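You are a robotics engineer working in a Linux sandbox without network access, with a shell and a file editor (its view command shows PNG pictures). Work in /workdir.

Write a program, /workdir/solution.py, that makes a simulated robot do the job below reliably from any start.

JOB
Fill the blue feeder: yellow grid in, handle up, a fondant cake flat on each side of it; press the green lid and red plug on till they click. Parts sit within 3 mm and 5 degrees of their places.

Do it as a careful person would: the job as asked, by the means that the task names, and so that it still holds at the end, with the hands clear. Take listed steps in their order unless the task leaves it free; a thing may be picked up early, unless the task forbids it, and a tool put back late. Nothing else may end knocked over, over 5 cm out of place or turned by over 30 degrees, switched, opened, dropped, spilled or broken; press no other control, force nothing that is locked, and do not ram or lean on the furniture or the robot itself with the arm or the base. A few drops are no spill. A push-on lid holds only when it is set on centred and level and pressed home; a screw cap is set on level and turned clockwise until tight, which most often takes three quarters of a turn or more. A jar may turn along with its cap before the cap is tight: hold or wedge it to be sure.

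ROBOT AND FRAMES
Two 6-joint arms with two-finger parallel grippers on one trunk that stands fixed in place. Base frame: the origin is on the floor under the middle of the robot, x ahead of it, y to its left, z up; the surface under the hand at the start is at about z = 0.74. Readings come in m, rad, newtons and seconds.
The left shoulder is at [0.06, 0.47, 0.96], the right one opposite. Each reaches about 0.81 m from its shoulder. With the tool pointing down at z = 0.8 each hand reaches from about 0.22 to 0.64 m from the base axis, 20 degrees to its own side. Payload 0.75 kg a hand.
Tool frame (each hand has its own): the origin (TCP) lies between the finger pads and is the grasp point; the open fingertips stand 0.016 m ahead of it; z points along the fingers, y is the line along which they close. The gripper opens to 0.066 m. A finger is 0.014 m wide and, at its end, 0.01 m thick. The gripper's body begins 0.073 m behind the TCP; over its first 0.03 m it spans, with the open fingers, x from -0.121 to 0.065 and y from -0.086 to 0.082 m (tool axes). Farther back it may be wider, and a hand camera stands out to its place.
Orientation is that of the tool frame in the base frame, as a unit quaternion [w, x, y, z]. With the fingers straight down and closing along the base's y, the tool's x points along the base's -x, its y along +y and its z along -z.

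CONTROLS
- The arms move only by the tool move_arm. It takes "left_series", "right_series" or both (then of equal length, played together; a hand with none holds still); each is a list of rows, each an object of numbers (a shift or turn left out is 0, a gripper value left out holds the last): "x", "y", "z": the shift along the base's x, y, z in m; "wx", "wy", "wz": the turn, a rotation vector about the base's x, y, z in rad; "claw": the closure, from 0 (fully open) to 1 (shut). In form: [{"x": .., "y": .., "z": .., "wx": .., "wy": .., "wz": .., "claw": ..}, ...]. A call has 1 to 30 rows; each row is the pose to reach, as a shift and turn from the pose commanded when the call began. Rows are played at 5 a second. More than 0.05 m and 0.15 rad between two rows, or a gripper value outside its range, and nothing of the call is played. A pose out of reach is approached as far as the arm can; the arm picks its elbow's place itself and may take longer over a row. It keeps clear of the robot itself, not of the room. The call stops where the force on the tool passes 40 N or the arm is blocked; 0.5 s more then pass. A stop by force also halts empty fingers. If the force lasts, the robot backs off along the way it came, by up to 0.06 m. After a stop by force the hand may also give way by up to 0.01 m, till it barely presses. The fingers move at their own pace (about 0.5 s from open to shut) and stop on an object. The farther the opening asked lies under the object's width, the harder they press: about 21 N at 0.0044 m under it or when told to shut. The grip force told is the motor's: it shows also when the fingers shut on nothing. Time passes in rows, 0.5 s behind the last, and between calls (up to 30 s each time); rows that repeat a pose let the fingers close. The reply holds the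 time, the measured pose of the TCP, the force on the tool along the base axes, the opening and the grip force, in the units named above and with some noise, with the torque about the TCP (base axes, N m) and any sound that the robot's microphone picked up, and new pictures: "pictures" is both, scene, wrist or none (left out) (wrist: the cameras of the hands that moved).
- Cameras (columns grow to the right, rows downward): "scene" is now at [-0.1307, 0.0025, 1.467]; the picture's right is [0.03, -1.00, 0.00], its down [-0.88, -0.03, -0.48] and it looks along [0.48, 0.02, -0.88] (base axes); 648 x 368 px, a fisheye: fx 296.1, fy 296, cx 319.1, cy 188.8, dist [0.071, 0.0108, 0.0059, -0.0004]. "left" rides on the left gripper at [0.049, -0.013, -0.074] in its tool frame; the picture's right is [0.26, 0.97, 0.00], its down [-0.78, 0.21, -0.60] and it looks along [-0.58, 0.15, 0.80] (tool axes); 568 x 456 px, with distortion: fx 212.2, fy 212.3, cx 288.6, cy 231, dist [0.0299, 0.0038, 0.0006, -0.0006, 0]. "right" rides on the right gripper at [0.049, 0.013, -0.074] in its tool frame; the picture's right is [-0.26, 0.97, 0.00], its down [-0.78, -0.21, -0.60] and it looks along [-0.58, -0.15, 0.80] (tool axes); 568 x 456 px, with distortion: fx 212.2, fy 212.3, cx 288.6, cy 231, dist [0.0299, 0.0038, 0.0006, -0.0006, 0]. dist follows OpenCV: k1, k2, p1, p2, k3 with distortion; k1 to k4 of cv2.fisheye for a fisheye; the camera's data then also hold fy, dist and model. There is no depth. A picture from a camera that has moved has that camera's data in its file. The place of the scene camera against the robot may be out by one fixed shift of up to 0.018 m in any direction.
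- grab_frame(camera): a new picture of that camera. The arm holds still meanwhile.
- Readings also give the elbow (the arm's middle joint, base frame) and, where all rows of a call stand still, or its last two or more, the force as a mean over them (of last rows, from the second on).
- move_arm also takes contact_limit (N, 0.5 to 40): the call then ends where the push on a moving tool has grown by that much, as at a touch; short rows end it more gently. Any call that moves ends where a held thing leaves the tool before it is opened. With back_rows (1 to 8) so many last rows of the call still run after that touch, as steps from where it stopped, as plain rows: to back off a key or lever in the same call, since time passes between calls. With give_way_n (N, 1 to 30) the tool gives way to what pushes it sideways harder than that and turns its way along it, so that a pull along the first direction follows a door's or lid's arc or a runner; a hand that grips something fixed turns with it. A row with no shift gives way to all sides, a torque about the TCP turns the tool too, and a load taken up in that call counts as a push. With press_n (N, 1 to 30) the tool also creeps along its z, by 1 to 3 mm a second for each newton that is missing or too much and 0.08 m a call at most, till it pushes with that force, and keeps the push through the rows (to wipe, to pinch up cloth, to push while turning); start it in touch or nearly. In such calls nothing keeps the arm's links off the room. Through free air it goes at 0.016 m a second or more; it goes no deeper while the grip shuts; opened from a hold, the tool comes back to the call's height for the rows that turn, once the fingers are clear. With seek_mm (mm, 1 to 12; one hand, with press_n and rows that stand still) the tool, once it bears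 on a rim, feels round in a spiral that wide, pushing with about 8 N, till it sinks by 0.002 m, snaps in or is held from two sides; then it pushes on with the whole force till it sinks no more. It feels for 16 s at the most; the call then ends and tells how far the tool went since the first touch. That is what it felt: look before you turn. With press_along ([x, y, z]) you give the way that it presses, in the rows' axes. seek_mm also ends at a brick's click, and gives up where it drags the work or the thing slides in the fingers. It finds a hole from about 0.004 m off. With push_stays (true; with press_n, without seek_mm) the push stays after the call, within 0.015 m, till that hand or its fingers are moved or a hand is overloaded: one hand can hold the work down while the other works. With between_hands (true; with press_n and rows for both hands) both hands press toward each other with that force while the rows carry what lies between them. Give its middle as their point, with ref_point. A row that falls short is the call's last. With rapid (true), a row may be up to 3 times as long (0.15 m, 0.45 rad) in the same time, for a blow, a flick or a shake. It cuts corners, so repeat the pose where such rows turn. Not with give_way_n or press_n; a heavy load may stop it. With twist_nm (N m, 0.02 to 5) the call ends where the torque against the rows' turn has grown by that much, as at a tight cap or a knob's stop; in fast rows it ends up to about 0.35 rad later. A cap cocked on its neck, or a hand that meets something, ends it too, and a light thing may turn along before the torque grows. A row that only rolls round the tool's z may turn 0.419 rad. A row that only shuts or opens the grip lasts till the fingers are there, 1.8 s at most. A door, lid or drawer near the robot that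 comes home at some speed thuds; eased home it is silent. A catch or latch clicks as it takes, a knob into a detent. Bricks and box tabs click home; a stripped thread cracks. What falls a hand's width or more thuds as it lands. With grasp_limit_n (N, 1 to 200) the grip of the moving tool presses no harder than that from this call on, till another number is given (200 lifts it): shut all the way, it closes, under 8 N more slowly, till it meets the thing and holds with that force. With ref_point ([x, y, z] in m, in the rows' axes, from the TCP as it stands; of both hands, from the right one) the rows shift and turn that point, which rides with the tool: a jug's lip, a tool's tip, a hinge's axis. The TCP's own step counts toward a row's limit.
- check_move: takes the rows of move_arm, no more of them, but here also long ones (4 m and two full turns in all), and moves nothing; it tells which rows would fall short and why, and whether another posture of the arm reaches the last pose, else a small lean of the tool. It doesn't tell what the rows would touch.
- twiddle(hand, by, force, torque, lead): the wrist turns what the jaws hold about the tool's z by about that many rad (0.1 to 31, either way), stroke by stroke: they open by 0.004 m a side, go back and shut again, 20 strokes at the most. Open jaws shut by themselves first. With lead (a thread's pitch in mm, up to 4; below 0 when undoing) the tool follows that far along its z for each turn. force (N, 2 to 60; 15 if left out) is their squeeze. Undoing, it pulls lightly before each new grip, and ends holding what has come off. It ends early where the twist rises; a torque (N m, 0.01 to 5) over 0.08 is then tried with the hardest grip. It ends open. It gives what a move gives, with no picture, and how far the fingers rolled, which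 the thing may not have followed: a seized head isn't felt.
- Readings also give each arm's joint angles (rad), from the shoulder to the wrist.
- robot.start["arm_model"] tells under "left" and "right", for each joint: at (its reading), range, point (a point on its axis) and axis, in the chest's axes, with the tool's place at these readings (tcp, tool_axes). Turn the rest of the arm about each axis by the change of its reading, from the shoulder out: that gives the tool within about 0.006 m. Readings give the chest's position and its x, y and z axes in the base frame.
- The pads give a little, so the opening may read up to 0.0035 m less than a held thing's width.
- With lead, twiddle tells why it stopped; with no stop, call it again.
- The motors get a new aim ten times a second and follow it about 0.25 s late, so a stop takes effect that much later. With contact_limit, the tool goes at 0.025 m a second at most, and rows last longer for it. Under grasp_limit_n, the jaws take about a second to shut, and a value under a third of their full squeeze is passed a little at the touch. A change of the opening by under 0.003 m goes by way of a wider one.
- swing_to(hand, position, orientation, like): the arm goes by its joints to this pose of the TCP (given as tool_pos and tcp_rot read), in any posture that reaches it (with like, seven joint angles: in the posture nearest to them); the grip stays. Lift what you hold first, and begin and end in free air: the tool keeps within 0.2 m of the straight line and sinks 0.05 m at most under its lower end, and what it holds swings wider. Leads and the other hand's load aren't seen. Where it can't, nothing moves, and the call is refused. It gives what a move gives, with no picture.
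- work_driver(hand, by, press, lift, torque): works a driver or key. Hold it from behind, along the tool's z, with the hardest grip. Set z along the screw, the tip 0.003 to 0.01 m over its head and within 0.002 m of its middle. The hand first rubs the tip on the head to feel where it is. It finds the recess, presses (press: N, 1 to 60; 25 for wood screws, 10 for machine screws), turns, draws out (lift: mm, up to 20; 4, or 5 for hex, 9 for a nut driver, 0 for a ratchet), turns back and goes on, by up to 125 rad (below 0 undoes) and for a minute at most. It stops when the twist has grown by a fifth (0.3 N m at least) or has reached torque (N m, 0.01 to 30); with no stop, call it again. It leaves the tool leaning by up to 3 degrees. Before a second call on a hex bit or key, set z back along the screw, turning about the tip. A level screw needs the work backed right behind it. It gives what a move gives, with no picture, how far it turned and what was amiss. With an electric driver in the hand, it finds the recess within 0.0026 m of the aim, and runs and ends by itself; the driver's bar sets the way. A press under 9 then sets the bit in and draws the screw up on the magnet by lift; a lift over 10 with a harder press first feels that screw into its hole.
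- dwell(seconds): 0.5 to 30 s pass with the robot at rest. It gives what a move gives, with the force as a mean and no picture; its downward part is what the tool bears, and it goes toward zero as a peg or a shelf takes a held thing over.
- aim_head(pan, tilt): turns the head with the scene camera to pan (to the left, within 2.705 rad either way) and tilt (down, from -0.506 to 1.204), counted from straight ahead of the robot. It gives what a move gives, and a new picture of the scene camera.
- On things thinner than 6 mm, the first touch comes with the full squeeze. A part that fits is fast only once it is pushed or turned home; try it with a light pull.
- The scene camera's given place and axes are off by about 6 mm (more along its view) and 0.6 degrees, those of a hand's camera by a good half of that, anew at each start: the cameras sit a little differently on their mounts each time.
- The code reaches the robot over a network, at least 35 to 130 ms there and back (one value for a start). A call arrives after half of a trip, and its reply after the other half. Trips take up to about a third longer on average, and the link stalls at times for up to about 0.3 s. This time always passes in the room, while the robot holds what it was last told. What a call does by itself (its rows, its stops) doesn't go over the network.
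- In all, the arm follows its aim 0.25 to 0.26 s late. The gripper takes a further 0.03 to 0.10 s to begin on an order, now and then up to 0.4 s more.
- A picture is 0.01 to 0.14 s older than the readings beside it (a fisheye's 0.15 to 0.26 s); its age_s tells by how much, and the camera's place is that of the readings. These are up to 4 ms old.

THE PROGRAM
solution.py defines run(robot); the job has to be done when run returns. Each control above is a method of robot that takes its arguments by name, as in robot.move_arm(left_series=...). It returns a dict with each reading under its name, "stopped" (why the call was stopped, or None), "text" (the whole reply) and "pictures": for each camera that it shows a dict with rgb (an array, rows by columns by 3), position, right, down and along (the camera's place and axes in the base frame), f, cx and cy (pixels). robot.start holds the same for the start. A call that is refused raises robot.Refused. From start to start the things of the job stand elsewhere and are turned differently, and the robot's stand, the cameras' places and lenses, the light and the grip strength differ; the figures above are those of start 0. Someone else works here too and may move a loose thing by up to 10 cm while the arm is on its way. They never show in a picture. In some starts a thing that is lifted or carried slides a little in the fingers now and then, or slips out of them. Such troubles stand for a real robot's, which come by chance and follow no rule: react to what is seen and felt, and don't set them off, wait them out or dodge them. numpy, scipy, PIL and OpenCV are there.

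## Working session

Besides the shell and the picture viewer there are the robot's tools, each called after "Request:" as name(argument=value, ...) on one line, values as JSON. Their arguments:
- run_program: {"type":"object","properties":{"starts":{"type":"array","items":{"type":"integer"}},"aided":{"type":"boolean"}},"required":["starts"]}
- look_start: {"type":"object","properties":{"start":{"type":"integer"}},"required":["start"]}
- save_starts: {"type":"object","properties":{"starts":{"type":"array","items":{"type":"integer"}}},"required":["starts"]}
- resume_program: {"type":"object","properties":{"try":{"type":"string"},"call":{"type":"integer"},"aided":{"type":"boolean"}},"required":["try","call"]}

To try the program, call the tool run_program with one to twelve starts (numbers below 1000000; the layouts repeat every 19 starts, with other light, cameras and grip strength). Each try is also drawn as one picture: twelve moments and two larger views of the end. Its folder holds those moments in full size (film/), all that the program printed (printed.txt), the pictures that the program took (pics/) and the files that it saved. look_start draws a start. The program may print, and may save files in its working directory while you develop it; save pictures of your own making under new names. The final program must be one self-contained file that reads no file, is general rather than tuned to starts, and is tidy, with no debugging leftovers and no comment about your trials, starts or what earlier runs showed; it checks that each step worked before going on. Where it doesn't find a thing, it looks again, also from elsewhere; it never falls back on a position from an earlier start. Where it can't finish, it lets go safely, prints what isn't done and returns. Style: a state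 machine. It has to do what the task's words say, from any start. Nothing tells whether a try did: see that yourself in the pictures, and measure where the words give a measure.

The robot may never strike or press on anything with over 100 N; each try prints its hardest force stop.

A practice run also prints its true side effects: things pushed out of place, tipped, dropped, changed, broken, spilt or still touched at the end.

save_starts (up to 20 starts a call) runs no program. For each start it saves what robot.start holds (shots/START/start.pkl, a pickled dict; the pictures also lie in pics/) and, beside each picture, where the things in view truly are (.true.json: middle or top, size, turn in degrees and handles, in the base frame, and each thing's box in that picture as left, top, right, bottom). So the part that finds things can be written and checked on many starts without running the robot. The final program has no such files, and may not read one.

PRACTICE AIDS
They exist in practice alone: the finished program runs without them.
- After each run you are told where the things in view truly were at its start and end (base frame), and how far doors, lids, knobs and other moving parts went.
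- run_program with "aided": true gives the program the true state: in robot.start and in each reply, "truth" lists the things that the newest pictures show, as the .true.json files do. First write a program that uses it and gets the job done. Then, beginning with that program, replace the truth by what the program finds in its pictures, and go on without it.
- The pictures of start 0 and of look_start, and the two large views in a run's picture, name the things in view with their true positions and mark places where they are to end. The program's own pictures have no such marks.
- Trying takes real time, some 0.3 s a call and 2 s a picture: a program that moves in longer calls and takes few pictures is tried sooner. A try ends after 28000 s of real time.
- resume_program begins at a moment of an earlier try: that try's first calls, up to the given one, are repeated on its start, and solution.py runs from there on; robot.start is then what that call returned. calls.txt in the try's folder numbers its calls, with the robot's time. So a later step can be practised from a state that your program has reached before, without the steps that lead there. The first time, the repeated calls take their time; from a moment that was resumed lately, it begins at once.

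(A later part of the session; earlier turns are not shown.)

```bash
cd /workdir && ls dev && wc -l dev/p*.py && cat dev/p1_geom.py dev/p2_shapes.py dev/p2b_parts.py
```

```text
build.py
cal.py
calls.py
ed.py
hooks.py
jt.py
kin0.py
lib.py
mont.py
ov.py
ov2.py
p1_geom.py
p2_shapes.py
p2b_parts.py
p3_view.py
p4_search.py
p5_arm.py
p6_belief.py
p7_plan.py
p8_rig.py
p9_job.py
rp.py
t1.py
t10.py
t11.py
t12.py
t2.py
t3.py
t4.py
t5.py
t6.py
t7.py
t8.py
t9.py
x1.py
x2.py
x3.py
xlib.py
   98 dev/p1_geom.py
  107 dev/p2_shapes.py
   31 dev/p2b_parts.py
  232 dev/p3_view.py
   51 dev/p4_search.py
  115 dev/p5_arm.py
  208 dev/p6_belief.py
  188 dev/p7_plan.py
  187 dev/p8_rig.py
  398 dev/p9_job.py
 1615 total
import collections
import itertools
import re

import cv2
import numpy as np
from scipy.spatial.transform import Rotation

MM = 0.001
DEG = np.pi / 180
TABLE = 0.74
UP = np.array([0.0, 0.0, 1.0])


# ------------------------------------------------------------------ poses

def turn(vector):
    return cv2.Rodrigues(np.asarray(vector, float))[0]


def turn_vector(matrix):
    return Rotation.from_matrix(matrix).as_rotvec()


def pose(position=(0, 0, 0), rotation=np.eye(3)):
    result = np.eye(4)
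    result[:3, :3], result[:3, 3] = rotation, position
    return result


def flat_pose(x, y, z, yaw=0.0):
    return pose((x, y, z), turn(UP * yaw))


def inverse(p):
    return pose(-p[:3, :3].T @ p[:3, 3], p[:3, :3].T)


def apply(p, points):
    return np.asarray(points) @ p[:3, :3].T + p[:3, 3]


def nudged(p, step):
    """The pose shifted by step[:3] and turned about its own origin by step[3:]."""
    return pose(p[:3, 3] + step[:3], turn(step[3:]) @ p[:3, :3])


def difference(a, b):
    """The step that nudges b onto a."""
    return np.r_[a[:3, 3] - b[:3, 3], turn_vector(a[:3, :3] @ b[:3, :3].T)]


def yaw_of(p):
    return np.arctan2(p[1, 0], p[0, 0])


def wrapped(angle, period=2 * np.pi):
    return (angle + period / 2) % period - period / 2


def unit(vectors):
    return vectors / np.maximum(np.linalg.norm(vectors, axis=-1, keepdims=True), 1e-12)


def orthonormal(matrix):
    u, _, v = np.linalg.svd(matrix)
    return u @ v


def angle_about(axis, a, b):
    """The turn about axis that takes a toward b."""
    return np.arctan2(np.linalg.det([axis, a, b]), a @ b - (a @ axis) * (b @ axis))


def raised(place, height):
    return pose(place[:3, 3] + UP * height, place[:3, :3])


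def sideways(offset):
    """How far an offset (shift and turn) takes the edges of a part sideways."""
    return np.linalg.norm([*offset[:2], 0.05 * offset[5]])


def misfit(place, goal, tolerance):
    """How far a pose is off a goal along the goal's length, across it and in turn, in tolerances (mm, mm, degrees)."""
    miss = difference(place, goal)
    along, across, _ = turn(-UP * yaw_of(goal)) @ miss[:3]
    return np.linalg.norm(np.array([along / MM, across / MM, miss[5] / DEG]) / tolerance)


def leaning(offset):
    return np.hypot(*offset[3:5])


def variances(shift, angle):
    """A pose's covariance from spreads in mm and degrees, each one number or three."""
    return np.diag(np.r_[np.broadcast_to(shift, 3) * MM, np.broadcast_to(angle, 3) * DEG] ** 2)


# ------------------------------------------------------------------ shapes

class Shape:
    """A part as boxes and upright drums, with sample points along its edges.

    Its origin is the middle of its underside. Lengths are given in mm.
    """

    SPACING = 3.0

    def __init__(self, colour, extent=(0, 0, 0)):
        self.colour = colour
        self.half_length, self.half_width, self.height = np.array(extent) * MM
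        self.boxes, self.drums, self.samples = [], [], []

    def _add(self, points, tangent, normal_a, normal_b, rounding, mark):
        columns = [np.broadcast_to(c, points.shape) for c in (points * MM, tangent, normal_a, normal_b)]
        extras = np.broadcast_to([rounding * MM, mark * MM], (len(points), 2))
        self.samples.append(np.hstack(columns + [extras]))

    def _line(self, start, end, normal_a, normal_b, rounding=0.0, mark=0, spacing=SPACING):
        length = np.linalg.norm(end - start)
        if length > 6:
            steps = np.linspace(2.5, length - 2.5, max(2, int(length / spacing)))
            tangent = (end - start) / length
            self._add(start + steps[:, None] * tangent, tangent, normal_a, normal_b, rounding, mark)

    def _circle(self, radius, z, outward, upward, rounding=0.0, mark=0):
        angles = np.linspace(0, 2 * np.pi, 60, endpoint=False)
        radial = np.c_[np.cos(angles), np.sin(angles), 0 * angles]
        self._add(radial * radius + UP * z, np.cross(UP, radial), radial * outward, UP * upward, rounding, mark)

    def box(self, xs, ys, zs, rounding=0.0):
        bounds, axes = np.array([xs, ys, zs], float), np.eye(3)
        self.boxes.append(bounds.T * MM)
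        for along, i, j in itertools.product(range(3), (0, 1), (0, 1)):
            a, b = (along + 1) % 3, (along + 2) % 3
            corner = axes[a] * bounds[a, i] + axes[b] * bounds[b, j]
            ends = [corner + axes[along] * value for value in bounds[along]]
            self._line(*ends, axes[a] * (2 * i - 1), axes[b] * (2 * j - 1), rounding)
        return self

    def drum(self, radius, zs, rounding=(0.0, 0.0)):
        self.drums.append(np.array([radius, *zs]) * MM)
        self._circle(radius, zs[0], 1, -1, rounding[0])
        self._circle(radius, zs[1], 1, 1, rounding[1])
        return self

    def slot(self, xs, ys, z):
        """The outline of an opening in a level face."""
        corners = np.array([[xs[0], ys[0], z], [xs[1], ys[0], z], [xs[1], ys[1], z], [xs[0], ys[1], z]], float)
        gap = min(np.ptp(xs), np.ptp(ys))
        for start, end in zip(corners, np.roll(corners, -1, 0)):
            self._line(start, end, np.cross(UP, unit(end - start)), UP, mark=gap, spacing=7.0)
        return self

    def bore(self, radius, z):
        self._circle(radius, z, -1, 1, mark=radius)
        return self

    def open_topped(self, wall):
        """Marks the inner edges of the rim with the wall's thickness, taken negative."""
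        for rows in self.samples:
            inward = ((rows[:, 6:8] + rows[:, 9:11]) * rows[:, :2]).sum(1) < 0
            rows[inward & np.isclose(rows[:, 2], self.height), 13] = -wall * MM
        return self

    def edges(self, eye):
        """Edge samples, with the outlines of the drums as seen from eye."""
        rows = list(self.samples)
        reach, bearing = np.hypot(*eye[:2]), np.arctan2(eye[1], eye[0])
        for radius, low, high in self.drums:
            for side in (-1, 1) if reach > radius * 1.1 else ():
                angle = bearing + side * np.arccos(radius / reach)
                radial = np.array([np.cos(angle), np.sin(angle), 0])
                rows.append([np.r_[radial * radius + UP * z, UP, radial, radial, 0, 0]
                             for z in np.linspace(low + 2 * MM, high - 2 * MM, 7)])
        return np.vstack(rows)

    def hit(self, eye, rays):
        """How far each ray goes till it meets the shape, and which face it meets."""
        depth, face = np.full(len(rays), np.inf), np.zeros(len(rays), int)
        rays = np.where(np.abs(rays) < 1e-9, 1e-9, rays)

        def keep(near, far, faces):
            nearer = (near <= far) & (near > 0) & (near < depth)
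            depth[nearer], face[nearer] = near[nearer], faces[nearer]

        for low, high in self.boxes:
            a, b = (low - eye) / rays, (high - eye) / rays
            near = np.minimum(a, b)
            keep(near.max(1), np.maximum(a, b).min(1), near.argmax(1))
        for radius, low, high in self.drums:
            square, half = (rays[:, :2] ** 2).sum(1), rays[:, :2] @ eye[:2]
            root = half ** 2 - square * (eye[:2] @ eye[:2] - radius ** 2)
            spread = np.sqrt(np.maximum(root, 0))
            a, b = (low - eye[2]) / rays[:, 2], (high - eye[2]) / rays[:, 2]
            side, cap = (-half - spread) / square, np.minimum(a, b)
            far = np.where(root > 0, np.minimum((spread - half) / square, np.maximum(a, b)), -np.inf)
            keep(np.maximum(side, cap), far, np.where(cap > side, 2, 3))
        return depth, face


def span(half):
    return -half, half


def feeder_shape():
    shape = Shape('blue', (58, 66, 54)).box(span(55.5), span(63.5), (0, 4))
    for side in (-1, 1):
        shape.box(sorted((side * 55.5, side * 58)), span(66), (0, 54))
        shape.box(span(58), sorted((side * 63.5, side * 66)), (0, 54))
        shape.slot(span(40), sorted((side * 17.5, side * 43.5)), 4)
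    return shape.open_topped(2.5)


def grid_shape():
    shape = Shape('yellow', (54, 62, 45)).box(span(54), span(62), (0, 2.7)).box(span(40), span(2), (1, 45), 1.5)
    for side, row, column in itertools.product((-1, 1), range(6), (-34, 0, 34)):
        y = side * (10.3 + 8 * row)
        shape.slot((column - 14.5, column + 14.5), (y - 2.2, y + 2.2), 2.7)
    return shape


FEEDER, GRID, LID, PLUG = 'feeder', 'grid', 'lid', 'plug'
CAKES = ('first cake', 'second cake')
CAKE_SHAPE = Shape('cream', (50, 21, 38)).box(span(50), span(21), (0.5, 37.7), 2.5)
SHAPES = {
    FEEDER: feeder_shape(),
    LID: Shape('green', (61.5, 69.5, 28)).box(span(61.5), span(69.5), (0, 10.5)).drum(18.5, (10.5, 28), (0, 1.5))
    .bore(10.3, 28),
    GRID: grid_shape(),
    CAKES[0]: CAKE_SHAPE,
    CAKES[1]: CAKE_SHAPE,
    PLUG: Shape('red', (15, 15, 23)).drum(15, (8, 23), (1, 2)).drum(9, (0, 8)),
}
```

```bash
cd /workdir && cat dev/p3_view.py dev/p4_search.py
```

```text
# ------------------------------------------------------------------ pictures

def ramp(value, low, high):
    return np.clip((value - low) / (high - low), 0, 1)


class View:
    """One picture with its lens, its place as read, and maps of the parts' colours."""

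    def __init__(self, picture, white=None):
        self.rgb = picture['rgb'].astype(np.float32)
        self.size = np.array(self.rgb.shape[1::-1])
        self.focal = np.array([picture['f'], picture['fy']])
        self.centre = np.array([picture['cx'], picture['cy']])
        self.dist = np.asarray(picture['dist'], float)
        self.fisheye = picture['model'] == 'fisheye'
        axes = np.c_[picture['right'], picture['down'], picture['along']]
        self.read_pose = pose(picture['position'], orthonormal(axes))
        self.smooth = cv2.GaussianBlur(self.rgb, (0, 0), 0.7)
        self.white = self._table_tint() if white is None else white
        red, green, blue = np.moveaxis(np.log(self.smooth / self.white + 10), 2, 0)
        self.light = green
        self.cream = 2 * green - red - blue
        self.maps = {
            'blue': ramp(np.minimum(blue - red, 2 * (blue - green)), 0.12, 0.26),
            'green': ramp(np.minimum(green - red, green - blue), 0.08, 0.22),
            'yellow': ramp(green - blue - 2 * np.maximum(red - green - 0.2, 0), 0.3, 0.6) * ramp(red - green, -0.15, 0),
            'red': ramp(red - green - np.maximum(green - blue, 0), 0.25, 0.5),
        }
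        grey = 1 - np.max(list(self.maps.values()), axis=0)
        self.dark = grey * ramp(-green, -np.log(72), -np.log(55))
        self.maps['cream'] = grey * (1 - self.dark)
        self.maps['black'] = grey * ramp(-green, -np.log(110), -np.log(80))

    def _table_tint(self):
        pixels = self.smooth[::3, ::3].reshape(-1, 3)
        pale = pixels[(pixels.min(1) > 80) & (pixels.max(1) < 245) & (pixels.min(1) > 0.66 * pixels.max(1))]
        return np.median(pale / pale[:, 1:2], axis=0).astype(np.float32) if len(pale) > 50 else np.ones(3, np.float32)

    def _distort(self, xy):
        square = (xy ** 2).sum(-1, keepdims=True)
        if self.fisheye:
            radius = np.sqrt(square) + 1e-12
            angle = np.arctan(radius)
            return xy / radius * angle * (1 + sum(k * angle ** (2 * i + 2) for i, k in enumerate(self.dist)))
        k1, k2, p1, p2, k3 = self.dist
        square = np.minimum(square, 5.0)
        x, y = xy[..., :1], xy[..., 1:]
        skew = np.concatenate([2 * p1 * x * y + p2 * (square + 2 * x * x),
                               p1 * (square + 2 * y * y) + 2 * p2 * x * y], -1)
        return xy * (1 + square * (k1 + square * (k2 + square * k3))) + skew

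    def project(self, points):
        """Pixels of points given in the camera's frame; far outside for what lies behind it."""
        depth = points[..., 2:]
        pixels = self._distort(points[..., :2] / np.maximum(depth, 1e-3)) * self.focal + self.centre
        return np.where(depth > 5 * MM, pixels, -1e3)

    def rays(self, pixels):
        goal = (np.asarray(pixels, float) - self.centre) / self.focal
        xy = goal.copy()
        for _ in range(25 if self.fisheye else 8):
            xy = xy * (np.linalg.norm(goal, axis=-1, keepdims=True) + 1e-9) / (
                np.linalg.norm(self._distort(xy), axis=-1, keepdims=True) + 1e-9)
        xy = xy + (not self.fisheye) * (goal - self._distort(xy))
        return unit(np.concatenate([xy, np.ones_like(xy[..., :1])], -1))

    def inside(self, pixels, margin=0):
        return ((pixels >= margin) & (pixels <= self.size - 1 - margin)).all(-1)

    @staticmethod
    def sample(image, pixels):
        """The image's values at a two-dimensional array of pixels."""
        return cv2.remap(image, pixels.astype(np.float32), None, cv2.INTER_LINEAR, borderMode=cv2.BORDER_REPLICATE)


OUTLINE, LIP, CREASE, MARK = range(4)
Sighting = collections.namedtuple('Sighting', 'place information pull edges support')


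def first_hits(bodies, rays):
    """For rays from the camera: depth, index of the body met (-1 for none) and its face."""
    depth, body, face = np.full(len(rays), np.inf), np.full(len(rays), -1), np.zeros(len(rays), int)
    for index, (shape, place) in enumerate(bodies):
        d, f = shape.hit(inverse(place)[:3, 3], rays @ place[:3, :3])
        nearer = d < depth
        depth[nearer], body[nearer], face[nearer] = d[nearer], index, f[nearer]
    return depth, body, face


def expected_edges(view, bodies, index):
    """Where the edges of one of the bodies (shape, pose in the camera's frame) should show.

    Returns points in the body's frame, their pixels, outward normals in the picture and kinds.
    """
    shape, place = bodies[index]
    eye = inverse(place)[:3, 3]
    rows = shape.edges(eye)
    rows = rows[view.inside(view.project(apply(place, rows[:, :3])), 5)]
    points, tangent, a, b = (rows[:, i:i + 3] for i in (0, 3, 6, 9))
    rounding, gap, mark = rows[:, 12:13], rows[:, 13], rows[:, 13] > 0
    sight = unit(points - eye)
    depth = np.linalg.norm(points - eye, axis=1)
    across = unit(np.cross(tangent, sight))
    across *= np.where((across * np.where(mark[:, None], a, a + b)).sum(1) < 0, -1, 1)[:, None]
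    probes = np.vstack([unit(sight + across * offset / view.focal[0]) for offset in (-2.5, -0.1, 0.1, 2.5)])
    depths, met, faces = (found.reshape(4, -1) for found in first_hits(bodies, probes @ place[:3, :3].T))
    body_in, body_0, body_1, body_out = met
    face_in, face_0, face_1, face_out = faces
    nearest = depths[1:3].min(0)
    shows = (nearest > depth - 1.5 * MM) & (body_0 == index) & (body_in == index)
    shows &= np.abs((sight * tangent).sum(1)) < 0.97
    outline = ~mark & (body_1 != index) & (body_out != index)
    within = (body_1 == index) & (body_out == index) & (face_in == face_0) & (face_out == face_1)
    crease = ~mark & within & (face_0 != face_1) & (nearest < depth + 3 * MM)
    resolved = gap * (across * a).sum(1) * view.focal[0] / depth > 3.5
    facing = ((sight * a).sum(1) < 0) & ((sight * b).sum(1) < 0)
    lip = ~mark & ~facing & (gap * sight[:, 2] * view.focal[0] / depth > 1)
    keep = shows & (outline | lip | crease | (resolved & within & ((sight * b).sum(1) < -0.35)))
    points = points + rounding * (np.where(facing[:, None], unit(a + b), across) - a - b)
    points, tangent, across = points[keep], tangent[keep], across[keep]
    pixels = view.project(apply(place, points))
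    along = unit(view.project(apply(place, points + tangent * 1e-4)) - pixels)
    normals = along[:, ::-1] * [1, -1]
    normals *= np.sign((normals * (view.project(apply(place, points + across * 1e-4)) - pixels)).sum(1))[:, None]
    return points, pixels, normals, np.select([lip, outline, mark], [LIP, OUTLINE, MARK], CREASE)[keep]


def find_edges(view, colour, pixels, normals, kinds, reach):
    """Searches along each normal for the edge. Returns its offset in pixels and a weight."""
    pad = 5
    offsets = np.arange(-2 * reach - pad, 2 * reach + pad + 1) / 2
    line = pixels[:, None] + normals[:, None] * offsets[:, None]
    aside = normals[:, None, ::-1] * [1, -1]
    profile = sum(view.sample(view.smooth, line + aside * shift) for shift in (-1, 0, 1)) / 3
    own, dark = view.sample(view.maps[colour], line), view.sample(view.dark, line)
    count = len(offsets) - 2 * pad

    def at(values, shift):
        return values[:, pad + shift:pad + shift + count]

    slope = np.gradient(profile, axis=1) * 2
    strength = np.linalg.norm(slope, axis=2)
    peak = (at(strength, 0) >= at(strength, -1)) & (at(strength, 0) > at(strength, 1))
    inner, outer = at(own, -4), at(own, 4)
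    if colour == 'cream':
        tint = view.sample(view.cream, line)
        fits = inner * np.maximum(1 - outer, ramp(at(tint, -5) - at(tint, 5), 0.0, 0.04))
    else:
        beyond = [view.sample(view.maps[colour], at(line, 0) + normals[:, None] * reach * part)
                  for part in ((0.2, 0.35, 0.5) if reach > 6 else ())]
        fits = inner * (1 - np.max([outer, *beyond], axis=0))
    falling = inner * np.maximum(at(slope[..., 0] + slope[..., 1], 0) < 0, 1 - outer)
    brightness = own * profile[..., 2] + 1
    lit = ramp(at(brightness, -3) / brightness.max(1, keepdims=True), 0.45, 0.7)
    fits = np.choose(kinds[:, None], [fits, falling * lit, inner * outer, falling])
    fits = fits * view.inside(at(line, 0), 3) * ramp(at(strength, 0), 1.5, 5.0)
    score = peak * fits * np.minimum(at(strength, 0), 25) ** 0.5 * np.exp(-0.7 * (offsets[pad:-pad] / reach) ** 2)
    best, rows = score.argmax(1), np.arange(len(pixels))
    before, middle, after = (at(strength, shift)[rows, best] for shift in (-1, 0, 1))
    fine = np.clip(0.5 * (after - before) / np.maximum(2 * middle - before - after, 1e-6), -0.5, 0.5)
    weight = (score[rows, best] > 0) * ramp(fits[rows, best], 0.3, 0.7)
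    return offsets[pad:-pad][best] + fine / 2, weight, at(dark, 5)[rows, best]


def edge_slopes(view, place, points, normals):
    """Pixels of a body's points, and how they move along the normals as its pose is nudged."""
    seen = apply(place, points)
    pixels = view.project(seen)
    by_shift = np.stack([((view.project(seen + axis * 1e-5) - pixels) * normals).sum(1) / 1e-5
                         for axis in np.eye(3)], 1)
    return pixels, np.c_[by_shift, np.cross(seen - place[:3, 3], by_shift)]


def fit_pose(view, place, prior, spread, points, targets, normals, weights, reach):
    """Robustly moves a pose so that its points fall on the edges found. Also returns the information."""
    stiffness = np.linalg.inv(spread)
    for _ in range(4):
        pixels, slopes = edge_slopes(view, place, points, normals)
        misses = ((pixels - targets) * normals).sum(1)
        weighted = slopes.T * weights / (1 + (misses / (reach / 4)) ** 2) * min(1, 3 / reach) ** 2
        information, pull = weighted @ slopes, weighted @ misses
        step = -np.linalg.solve(information + stiffness, pull + stiffness @ difference(place, prior))
        place = nudged(place, step)
    return place, information, pull + information @ step, misses


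def spill(view, shape, place):
    """How much of a part's colour shows close round its outline, against how much shows within it."""
    rows, columns = np.nonzero(view.maps[shape.colour][::2, ::2] > 0.95)
    eye, rays = inverse(place)[:3, 3], view.rays(np.c_[columns, rows][::1 + len(rows) // 3000] * 2) @ place[:3, :3]
    half = np.array([shape.half_length, shape.half_width, shape.height / 2])

    def meets(margin):
        ends = [(UP * half + sign * (half + margin) - eye) / (rays + 1e-12) for sign in (-1, 1)]
        return np.maximum(*ends).min(1) > np.minimum(*ends).max(1).clip(0)

    within = meets(4 * MM + 2 * np.linalg.norm(eye) / view.focal[0])
    return (meets(np.array([45, 45, 0]) * MM) & ~within).sum() / (within.sum() + 10)


def track(view, bodies, index, spread):
    """Fits one of the bodies to the picture, starting from its pose, which has the covariance spread."""
    bodies = list(bodies)
    shape, prior = bodies[index]
    place, reach, last_rounds = prior, None, 2
    while last_rounds:
        bodies[index] = shape, place
        points, pixels, normals, kinds = expected_edges(view, bodies, index)
        if len(points) < 12:
            return None
        if reach is None:
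            slopes = edge_slopes(view, place, points, normals)[1]
            reach = int(np.clip(2 * np.percentile(np.sqrt(((slopes @ spread) * slopes).sum(1)), 75), 4, 36))
        offsets, weights, hidden = find_edges(view, shape.colour, pixels, normals, kinds, reach)
        bold = kinds <= LIP
        if reach > 4 and shape.colour != 'cream' and (weights[bold] > 0.5).sum() > 25:
            weights = weights * bold
        weights = weights * (1 - hidden * bold)
        spacing = Shape.SPACING * MM * view.focal[0] / np.linalg.norm(apply(place, points), axis=1)
        trust = weights * np.minimum(spacing / 4, 1) * np.where(bold, 1.0, 0.4)
        place, information, pull, misses = fit_pose(
            view, place, prior, spread, points, pixels + normals * offsets[:, None], normals, trust, reach)
        last_rounds -= reach == 2
        reach = max(2, int(reach * 0.7))
    covered = view.sample(view.dark, pixels[:, None] + normals[:, None] * [[-2.5], [2.5]]).max(1) > 0.5
    covered |= view.sample(view.maps['black'], (pixels - 2.5 * normals)[:, None])[:, 0] > 0.5
    counted = ~covered & (kinds != CREASE)
    matched = (weights > 0.3) & (np.abs(misses) < 1.0)
    return Sighting(place, information, pull, int(matched.sum()), (matched & counted).sum() / (counted.sum() + 5))


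# ------------------------------------------------------------------ searching the table

CELL = 2.5 * MM
SEARCH_CENTRE, SEARCH_RADIUS = np.array([0.46, 0.05]), 0.62
SEARCH_XS, SEARCH_YS = (0.15, 0.78), (-0.52, 0.62)


def rectangle_scores(evidence, length, width, weakest_side):
    """For each cell, how much a rectangle of that many cells stands out from its four sides."""
    band = 4
    inside = cv2.blur(evidence, (length - 2, width - 2))
    flank, end = cv2.blur(evidence, (length - 2, band - 1)), cv2.blur(evidence, (band - 1, width - 2))
    sides = [np.roll(strip, sign * (size + band) // 2, axis)
             for strip, size, axis in ((flank, width, 0), (end, length, 1)) for sign in (-1, 1)]
    mean = inside - sum(sides) / 4
    return 0.7 * (inside - np.max(sides, axis=0)) + 0.3 * np.minimum(mean, 0.3) if weakest_side else mean


def likely_places(view, camera, shape, floor, count):
    """Upright poses at the height floor at which the picture looks most like that shape, best first."""
    cream = shape.colour == 'cream'
    height = {'cream': shape.height, 'red': 0.018, 'blue': 0.027}.get(shape.colour, 0.006)
    half = int(SEARCH_RADIUS / CELL)
    x, y = np.meshgrid(*(centre + np.arange(-half, half + 1) * CELL for centre in SEARCH_CENTRE))
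    pixels = view.project(apply(inverse(camera), np.stack([x, y, np.full_like(x, floor + height)], -1)))
    own = view.sample(view.maps[shape.colour], pixels) * view.inside(pixels)
    if cream:
        tone = view.sample(view.light + 1.5 * view.cream, pixels)
        level = np.median(tone[own > 0.9]) if (own > 0.9).any() else 0
        coarse = np.clip((np.where(own > 0.9, tone, level) - level) * 200 + 128, 0, 255).astype(np.uint8)
        relief = tone - level - (cv2.medianBlur(coarse, 61).astype(np.float32) - 128) / 200
        evidence = np.where(own > 0.9, np.clip(relief, -0.05, 0.3), -0.05).astype(np.float32)
    else:
        evidence = own.astype(np.float32)
    length, width = (2 * int(size / CELL) + 1 for size in (shape.half_length, shape.half_width))
    best, best_yaw = np.zeros_like(evidence), np.zeros_like(evidence)
    for degrees in range(0, 180, 180 if shape.colour == 'red' else 6):
        rotation = cv2.getRotationMatrix2D((half, half), degrees, 1)
        scores = rectangle_scores(cv2.warpAffine(evidence, rotation, x.shape), length, width, cream)
        scores = cv2.warpAffine(scores, rotation, x.shape, flags=cv2.INTER_LINEAR | cv2.WARP_INVERSE_MAP)
        best_yaw[scores > best] = degrees * DEG
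        best = np.maximum(best, scores)
    best *= (x > SEARCH_XS[0]) & (x < SEARCH_XS[1]) & (y > SEARCH_YS[0]) & (y < SEARCH_YS[1])
    places = []
    while len(places) < count and best.max() > (0.04 if cream else 0.25):
        at = np.unravel_index(best.argmax(), best.shape)
        places.append(flat_pose(x[at], y[at], floor, best_yaw[at]))
        best[np.hypot(x - x[at], y - y[at]) < 2 * shape.half_width] = 0
    return places
```

```bash
cd /workdir && cat dev/p5_arm.py dev/p6_belief.py
```

```text
# ------------------------------------------------------------------ arms

SIDES = ('left', 'right')
PAD = pose((3.6 * MM, 0, 9.5 * MM))  # the hand's frame, between the pads 6 mm behind the fingertips, in the tool's
FINGERTIPS = np.array([(-7, 0, 6), (7, 0, 6)]) * MM  # the corners of a fingertip, in the hand's frame
PLAY = np.array([3.0, 16.0, 9.0, 4.0, 6.0, 4.0]) * 1e-3  # how far friction lets each joint trail its command
STIFFNESS = np.array([225.0, 165.0, 285.0, 60.0, 150.0, 15.0])  # N m a rad
BACKLASH = np.array([1.0, 1.5, 2.0, 4.0, 5.0, 4.0]) * 1e-3  # how far each joint may be from its reading after a move
DRIFT = np.array([1.5, 2.5, 3.0, 4.0, 4.0, 4.0]) * 1e-3  # how far that may change over a rad of travel
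OPEN = 0.066


def other(side):
    return SIDES[side == 'left']


def nominal_mount(side):
    sign = 1 if side == 'left' else -1
    axes = np.c_[[0.26 * sign, 0.97, 0], [-0.78, 0.21 * sign, -0.6], [-0.58, 0.15 * sign, 0.8]]
    return inverse(PAD) @ pose((0.049, -0.013 * sign, -0.074), orthonormal(axes))


def calibrate_mount(view, side, opening):
    """The hand camera's pose in the hand's frame, from the outlines of the open fingers. None if they don't show."""
    points, tangents, outward = [], [], []
    for sign in (-1, 1):
        inner = opening / MM / 2 + 0.35
        lines = (((5, inner + 1.7, 5.7), (0.266, 0.253, -1), np.linspace(3, 24, 12), (1, 1, 0)),
                 ((0, inner, 5.7), (1, 0, 0), np.linspace(-2.4, 2.4, 6), (0, -1, 1)),
                 ((-5, inner, 5.7), (-0.266, 0.057, -1), np.linspace(3, 36, 12), (-1, -1, 0)))
        for start, direction, steps, out in lines:
            for step in steps:
                points.append((start + step * np.array(direction)) * [1, sign, 1] * MM)
                tangents.append(np.array(direction) * [1, sign, 1])
                outward.append(np.array(out) * [1, sign, 1])
    points, tangents, outward = map(np.array, (points, tangents, outward))
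    place = prior = inverse(nominal_mount(side))
    for reach in (26, 24, 16, 8, 4, 2):
        pixels = view.project(apply(place, points))
        normals = unit(view.project(apply(place, points + tangents * 1e-4)) - pixels)[:, ::-1] * [1, -1]
        normals *= np.sign((normals * (view.project(apply(place, points + outward * 1e-4)) - pixels)).sum(1))[:, None]
        offsets, weights, _ = find_edges(view, 'black', pixels, normals, np.full(len(points), OUTLINE), reach)
        place, _, _, misses = fit_pose(view, place, prior, variances(6, 0.3), points,
                                       pixels + normals * offsets[:, None], normals, weights * 3, reach)
    return inverse(place) if ((weights > 0.5) & (np.abs(misses) < 0.7)).sum() > 0.8 * len(points) else None


class Arm:
    """One arm's kinematics and its latest readings."""

    JOINTS = [0, 1, 3, 4, 5, 6]

    def __init__(self, side, start):
        model = start['arm_model'][side]
        chest = pose(start['chest position'], orthonormal(np.array(start['chest axes']).T))
        self.side = side
        self.rest = np.array(model['at'])[self.JOINTS]
        self.limits = np.array(model['range'])[self.JOINTS]
        self.points = apply(chest, model['point'])[self.JOINTS]
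        self.axes = unit(np.array(model['axis'])[self.JOINTS] @ chest[:3, :3].T)
        self.tool = chest @ pose(model['tcp'], orthonormal(np.array(model['tool_axes']).T))
        self.shoulder = self.points[1]
        self.play = np.zeros(6)  # how far the command is ahead of the readings
        self.ways = np.zeros(6)  # which way each joint was last driven
        self.read(start)

    def read(self, reply):
        """Takes the joints from the tool's pose, which is read more finely than they are."""
        w, *xyz = reply[f'{self.side}_tcp_rot']
        fine = self.solve(pose(reply[f'{self.side}_tool_pos'], Rotation.from_quat([*xyz, w]).as_matrix()))
        coarse = np.array(reply[f'{self.side}_joint angles'])[self.JOINTS]
        self.joints = fine if fine is not None and np.abs(fine - coarse).max() < 0.03 else coarse
        self.opening = reply[f'{self.side}_width']

    def forward(self, joints):
        rotation, shift = np.eye(3), np.zeros(3)
        for axis, point, change in zip(self.axes, self.points, joints - self.rest):
            step = turn(axis * change)
            shift, rotation = shift + rotation @ (point - step @ point), rotation @ step
        return pose(shift, rotation) @ self.tool

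    def slopes(self, place):
        """How a pose that rides on the hand shifts and turns with each joint, one column a joint."""
        mount = inverse(self.forward(self.joints)) @ place
        return np.array([difference(self.forward(self.joints + step) @ mount, place) / 1e-5
                         for step in np.eye(6) * 1e-5]).T

    def elbow(self, joints):
        waist, lift = self.axes[:2] * (joints - self.rest)[:2, None]
        return self.shoulder + turn(waist) @ turn(lift) @ (self.points[2] - self.shoulder)

    def wrist(self, tool):
        return apply(tool @ inverse(self.tool), self.points[4])

    def solve(self, tool):
        """The joints for a pose of the tool, elbow up and wrist bent down; None beyond the arm's length."""
        waist, lift, bend, twist, pitch, roll = self.axes
        upper, fore = self.points[2] - self.shoulder, self.points[4] - self.points[2]
        goal = self.wrist(tool) - self.shoulder
        cosine = (goal @ goal - upper @ upper - fore @ fore) / (2 * np.linalg.norm(upper) * np.linalg.norm(fore))
        if abs(cosine) > 0.995:
            return None
        change = np.zeros(6)
        change[0] = angle_about(waist, upper + fore, goal)
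        change[2] = np.arccos(cosine) - angle_about(bend, upper, fore)
        change[1] = angle_about(lift, upper + turn(bend * change[2]) @ fore, turn(-waist * change[0]) @ goal)
        arm = turn(waist * change[0]) @ turn(lift * change[1]) @ turn(bend * change[2])
        remaining = arm.T @ tool[:3, :3] @ self.tool[:3, :3].T
        change[4] = np.arccos(np.clip(twist @ remaining @ roll, -1, 1)) - angle_about(pitch, twist, roll)
        change[3] = angle_about(twist, turn(pitch * change[4]) @ roll, remaining @ roll)
        remaining = turn(-pitch * change[4]) @ turn(-twist * change[3]) @ remaining
        change[5] = angle_about(roll, pitch, remaining @ pitch)
        return wrapped(self.rest + change)


# ------------------------------------------------------------------ belief

class Belief:
    """A Kalman estimate of the arms' reading errors, the scene camera's pose and the parts' poses.

    A part's pose is kept relative to its parent: the table (None), a hand or another part.
    """

    def __init__(self, arms):
        self.arms = arms
        self.mounts = {side: nominal_mount(side) for side in SIDES}
        self.parents, self.lost = {}, set()
        self.values, self.blocks = {}, {}
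        names = [side + kind for side in SIDES for kind in (' joints', ' pad')] + ['scene', *SHAPES]
        for index, name in enumerate(names):
            self.blocks[name] = slice(6 * index, 6 * index + 6)
        self.cov = np.zeros((6 * len(names), 6 * len(names)))
        for side in SIDES:
            self._reset(side + ' joints', np.zeros(6), np.diag((np.array([1, 1.2, 1.2, 3, 2, 2.5]) * DEG) ** 2))
            self._reset(side + ' pad', PAD, variances(3.5, 0.5))

    def _reset(self, name, value, spread):
        block = self.blocks[name]
        self.cov[block, :] = self.cov[:, block] = 0
        self.cov[block, block], self.values[name] = spread, value

    def loosen(self, name, spread):
        self.cov[self.blocks[name], self.blocks[name]] += spread

    def set_scene_camera(self, read_pose):
        self._reset('scene', read_pose, variances(10, 0.7))

    def set_mount(self, side, mount):
        self.mounts[side] = mount
        self._reset(side + ' pad', PAD, variances(1.2, 0.5))

    def doubt_arm(self, side, spreads):
        self.loosen(side + ' joints', np.diag(spreads ** 2))

    def put(self, name, place, parent, spread):
        """Starts a part afresh at that pose in the base frame."""
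        self.parents[name] = parent
        self.lost.discard(name)
        self._reset(name, inverse(self.place(parent)) @ place, spread)

    def root(self, name):
        """The part that this one sits in or on, in the end; itself if it is loose."""
        return self.root(self.parents[name]) if self.parents.get(name) in SHAPES else name

    def lose(self, name):
        self.lost.add(self.root(name))

    def known(self):
        return [name for name in self.parents if self.root(name) not in self.lost]

    def held_by(self, side):
        return [name for name in self.known() if self.parents[name] == side]

    def place(self, name, values=None):
        """The pose of a part or a hand in the base frame."""
        values = values or self.values
        if name is None:
            return np.eye(4)
        if name in SIDES:
            return self.arms[name].forward(self.arms[name].joints + values[name + ' joints']) @ values[name + ' pad']
        return self.place(self.parents[name], values) @ values[name]

    def camera(self, name, values=None):
        return (values or self.values)['scene'] if name == 'scene' else self.place(name, values) @ self.mounts[name]

    def joints_for(self, side, hand):
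        """The readings at which the hand truly has that pose, or None."""
        joints = self.arms[side].solve(hand @ inverse(self.values[side + ' pad']))
        return None if joints is None else joints - self.values[side + ' joints']

    def hand_at(self, side, joints):
        return self.arms[side].forward(joints + self.values[side + ' joints']) @ self.values[side + ' pad']

    def _chain(self, name):
        if name is None or name == 'scene':
            return [name] if name else []
        return [name + ' joints', name + ' pad'] if name in SIDES else [name] + self._chain(self.parents[name])

    @staticmethod
    def _stepped(value, step):
        return value + step if value.ndim == 1 else nudged(value, step)

    def relative(self, camera, name):
        """A part's pose in a camera's frame, and how it changes with the whole estimate."""
        def seen(values):
            return inverse(self.camera(camera, values)) @ self.place(name, values)

        here, slopes = seen(self.values), np.zeros((6, len(self.cov)))
        for key in set(self._chain(camera)) ^ set(self._chain(name)):
            for index, step in enumerate(np.eye(6) * 1e-5):
                moved = seen({**self.values, key: self._stepped(self.values[key], step)})
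                slopes[:, self.blocks[key].start + index] = difference(moved, here) / 1e-5
        return here, slopes

    def leeway(self, name):
        """How far a part, and what it sits on, may have been moved or have slid unnoticed, as a covariance."""
        spread = np.zeros_like(self.cov)
        for key in set(self._chain(name)) & set(SHAPES):
            parent, block = self.parents[key], self.blocks[key]
            spread[block, block] = (variances((7, 7, 0), (0, 0, 5)) if parent is None else
                                    variances((3, 0.3, 3), (1, 5, 2)) if parent in SIDES else variances(1, 1))
        return spread

    def fuse(self, camera, name, sighting, first=True):
        """Takes a sighting in. A surprise is put down to the part having moved, unless it has just been seen."""
        scale = np.r_[np.ones(3), np.full(3, 20.0)]
        strengths, directions = np.linalg.eigh(sighting.information * np.outer(scale, scale))
        roots, directions = np.sqrt(strengths[strengths > 1e3]), directions[:, strengths > 1e3]
        whiten = (directions * roots).T / scale
        offset = directions.T @ (sighting.pull * scale) / roots
        roughness = 0.4 if name in CAKES else 0.08
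        noise = np.eye(len(roots)) + whiten @ variances(roughness, roughness) @ whiten.T
        start, step, surprise = dict(self.values), np.zeros(len(self.cov)), 0.0
        for round_ in range(3):
            here, slopes = self.relative(camera, name)
            slopes = whiten @ slopes
            miss = slopes @ step - whiten @ difference(here, sighting.place) - offset
            if round_ == 0:
                surprise = miss @ np.linalg.solve(slopes @ self.cov @ slopes.T + noise, miss)
                if surprise > 30:
                    self.cov += self.leeway(name) * first
                    for side in set(SIDES) & {camera, self.parents[name]}:
                        self.doubt_arm(side, DRIFT * (0.5 if first else 1.5))
            gain = self.cov @ slopes.T @ np.linalg.inv(slopes @ self.cov @ slopes.T + noise)
            step = gain @ miss
            self.values = {key: self._stepped(value, step[self.blocks[key]]) for key, value in start.items()}
        self.cov -= gain @ slopes @ self.cov
        self.cov = (self.cov + self.cov.T) / 2
        self.surprise = surprise  #dev

    def bodies(self, camera):
        """The names of the known parts, and their shapes and poses in a camera's frame."""
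        to_camera, names = inverse(self.camera(camera)), self.known()
        return names, [(SHAPES[name], to_camera @ self.place(name)) for name in names]

    def sight(self, camera, view, name, thorough=False):
        """Looks for a part where it is believed to be, then ever farther round there. Returns a sighting or None."""
        names, bodies = self.bodies(camera)
        index, slopes = names.index(name), self.relative(camera, name)[1]
        narrow = slopes @ self.cov @ slopes.T + variances(0.7, 0.4)
        wide = narrow + slopes @ self.leeway(name) @ slopes.T
        shape, expected = bodies[index]
        searches = [(expected, narrow), (expected, wide)]
        if thorough:
            scale = np.r_[np.ones(3), np.full(3, 0.05)]
            sizes, directions = np.linalg.eigh(wide * np.outer(scale, scale))
            searches += [(nudged(expected, directions[:, k] / scale * np.sqrt(sizes[k]) * far), wide)
                         for far in (2, -2, 4, -4) for k in (5, 4, 3)]
        best = None
        for count, (start, spread) in enumerate(searches):
            bodies[index] = shape, start
            sighting = track(view, bodies, index, spread)
            if sighting and sighting.edges > 25 and sighting.support > (best.support + 0.04 if best else 0.5):
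                best = sighting
            self.last = sighting  #dev
            if best and best.support > (0.75 if count else 0.9):
                break
        return best

    def observe(self, views, names):
        """Brings the parts up to date from the cameras' views, in their order. Returns those that no camera saw."""
        unseen = list(names)
        for thorough in (False, True):
            pairs = sorted(itertools.product(views, unseen), key=lambda pair: self.parents[pair[1]] != pair[0])
            for camera, name in pairs:
                sighting = self.sight(camera, views[camera], name, thorough)
                if sighting:
                    self.fuse(camera, name, sighting, name in unseen)
                    unseen = [rest for rest in unseen if rest != name]
                note(camera + '!' * thorough, name, sighting or self.last, self.surprise if sighting else -1)  #dev
        return unseen

    def search(self, camera, view, name):
        """Searches the whole table for a part, along with what it sits on. Returns whether it was found."""
        shape, root, found = SHAPES[name], self.root(name), []
        before = dict(self.values), dict(self.parents), set(self.lost), self.cov.copy()
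        old_yaw = yaw_of(self.place(root)) if root in self.parents else 0
        seat = np.eye(4) if root == name else inverse(self.place(root)) @ self.place(name)
        twins = [self.place(twin)[:3, 3] for twin in self.known() if twin != name and SHAPES[twin] is shape]
        yaws = {'blue': range(0, 180, 30), 'cream': (0,), 'red': (0,)}.get(shape.colour, (0, 90))
        spread = variances((8, 8, 0.1), (0.1, 0.1, 0.1 if name == PLUG else 12))

        def stand(place, spread):
            base = place @ inverse(seat)
            yaw = old_yaw + wrapped(yaw_of(base) - old_yaw, np.pi)
            self.put(root, flat_pose(*base[:2, 3], TABLE, yaw), None, spread)

        for place in likely_places(view, self.camera(camera), shape, TABLE + seat[2, 3], 4 if name in CAKES else 2):
            if all(np.linalg.norm(place[:2, 3] - twin[:2]) > 0.035 for twin in twins):
                for yaw in yaws:
                    stand(place @ flat_pose(0, 0, 0, yaw * DEG), spread)
                    found.append(self.sight(camera, view, name))
            if any(found) and name not in CAKES:
                break
        if not any(found):
            self.values, self.parents, self.lost, self.cov = before
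            return False
        stand(self.camera(camera) @ max(filter(None, found), key=lambda sighting: sighting.support).place, spread)
        sighting = self.sight(camera, view, name)
        if sighting:
            self.fuse(camera, name, sighting)
        return True
```

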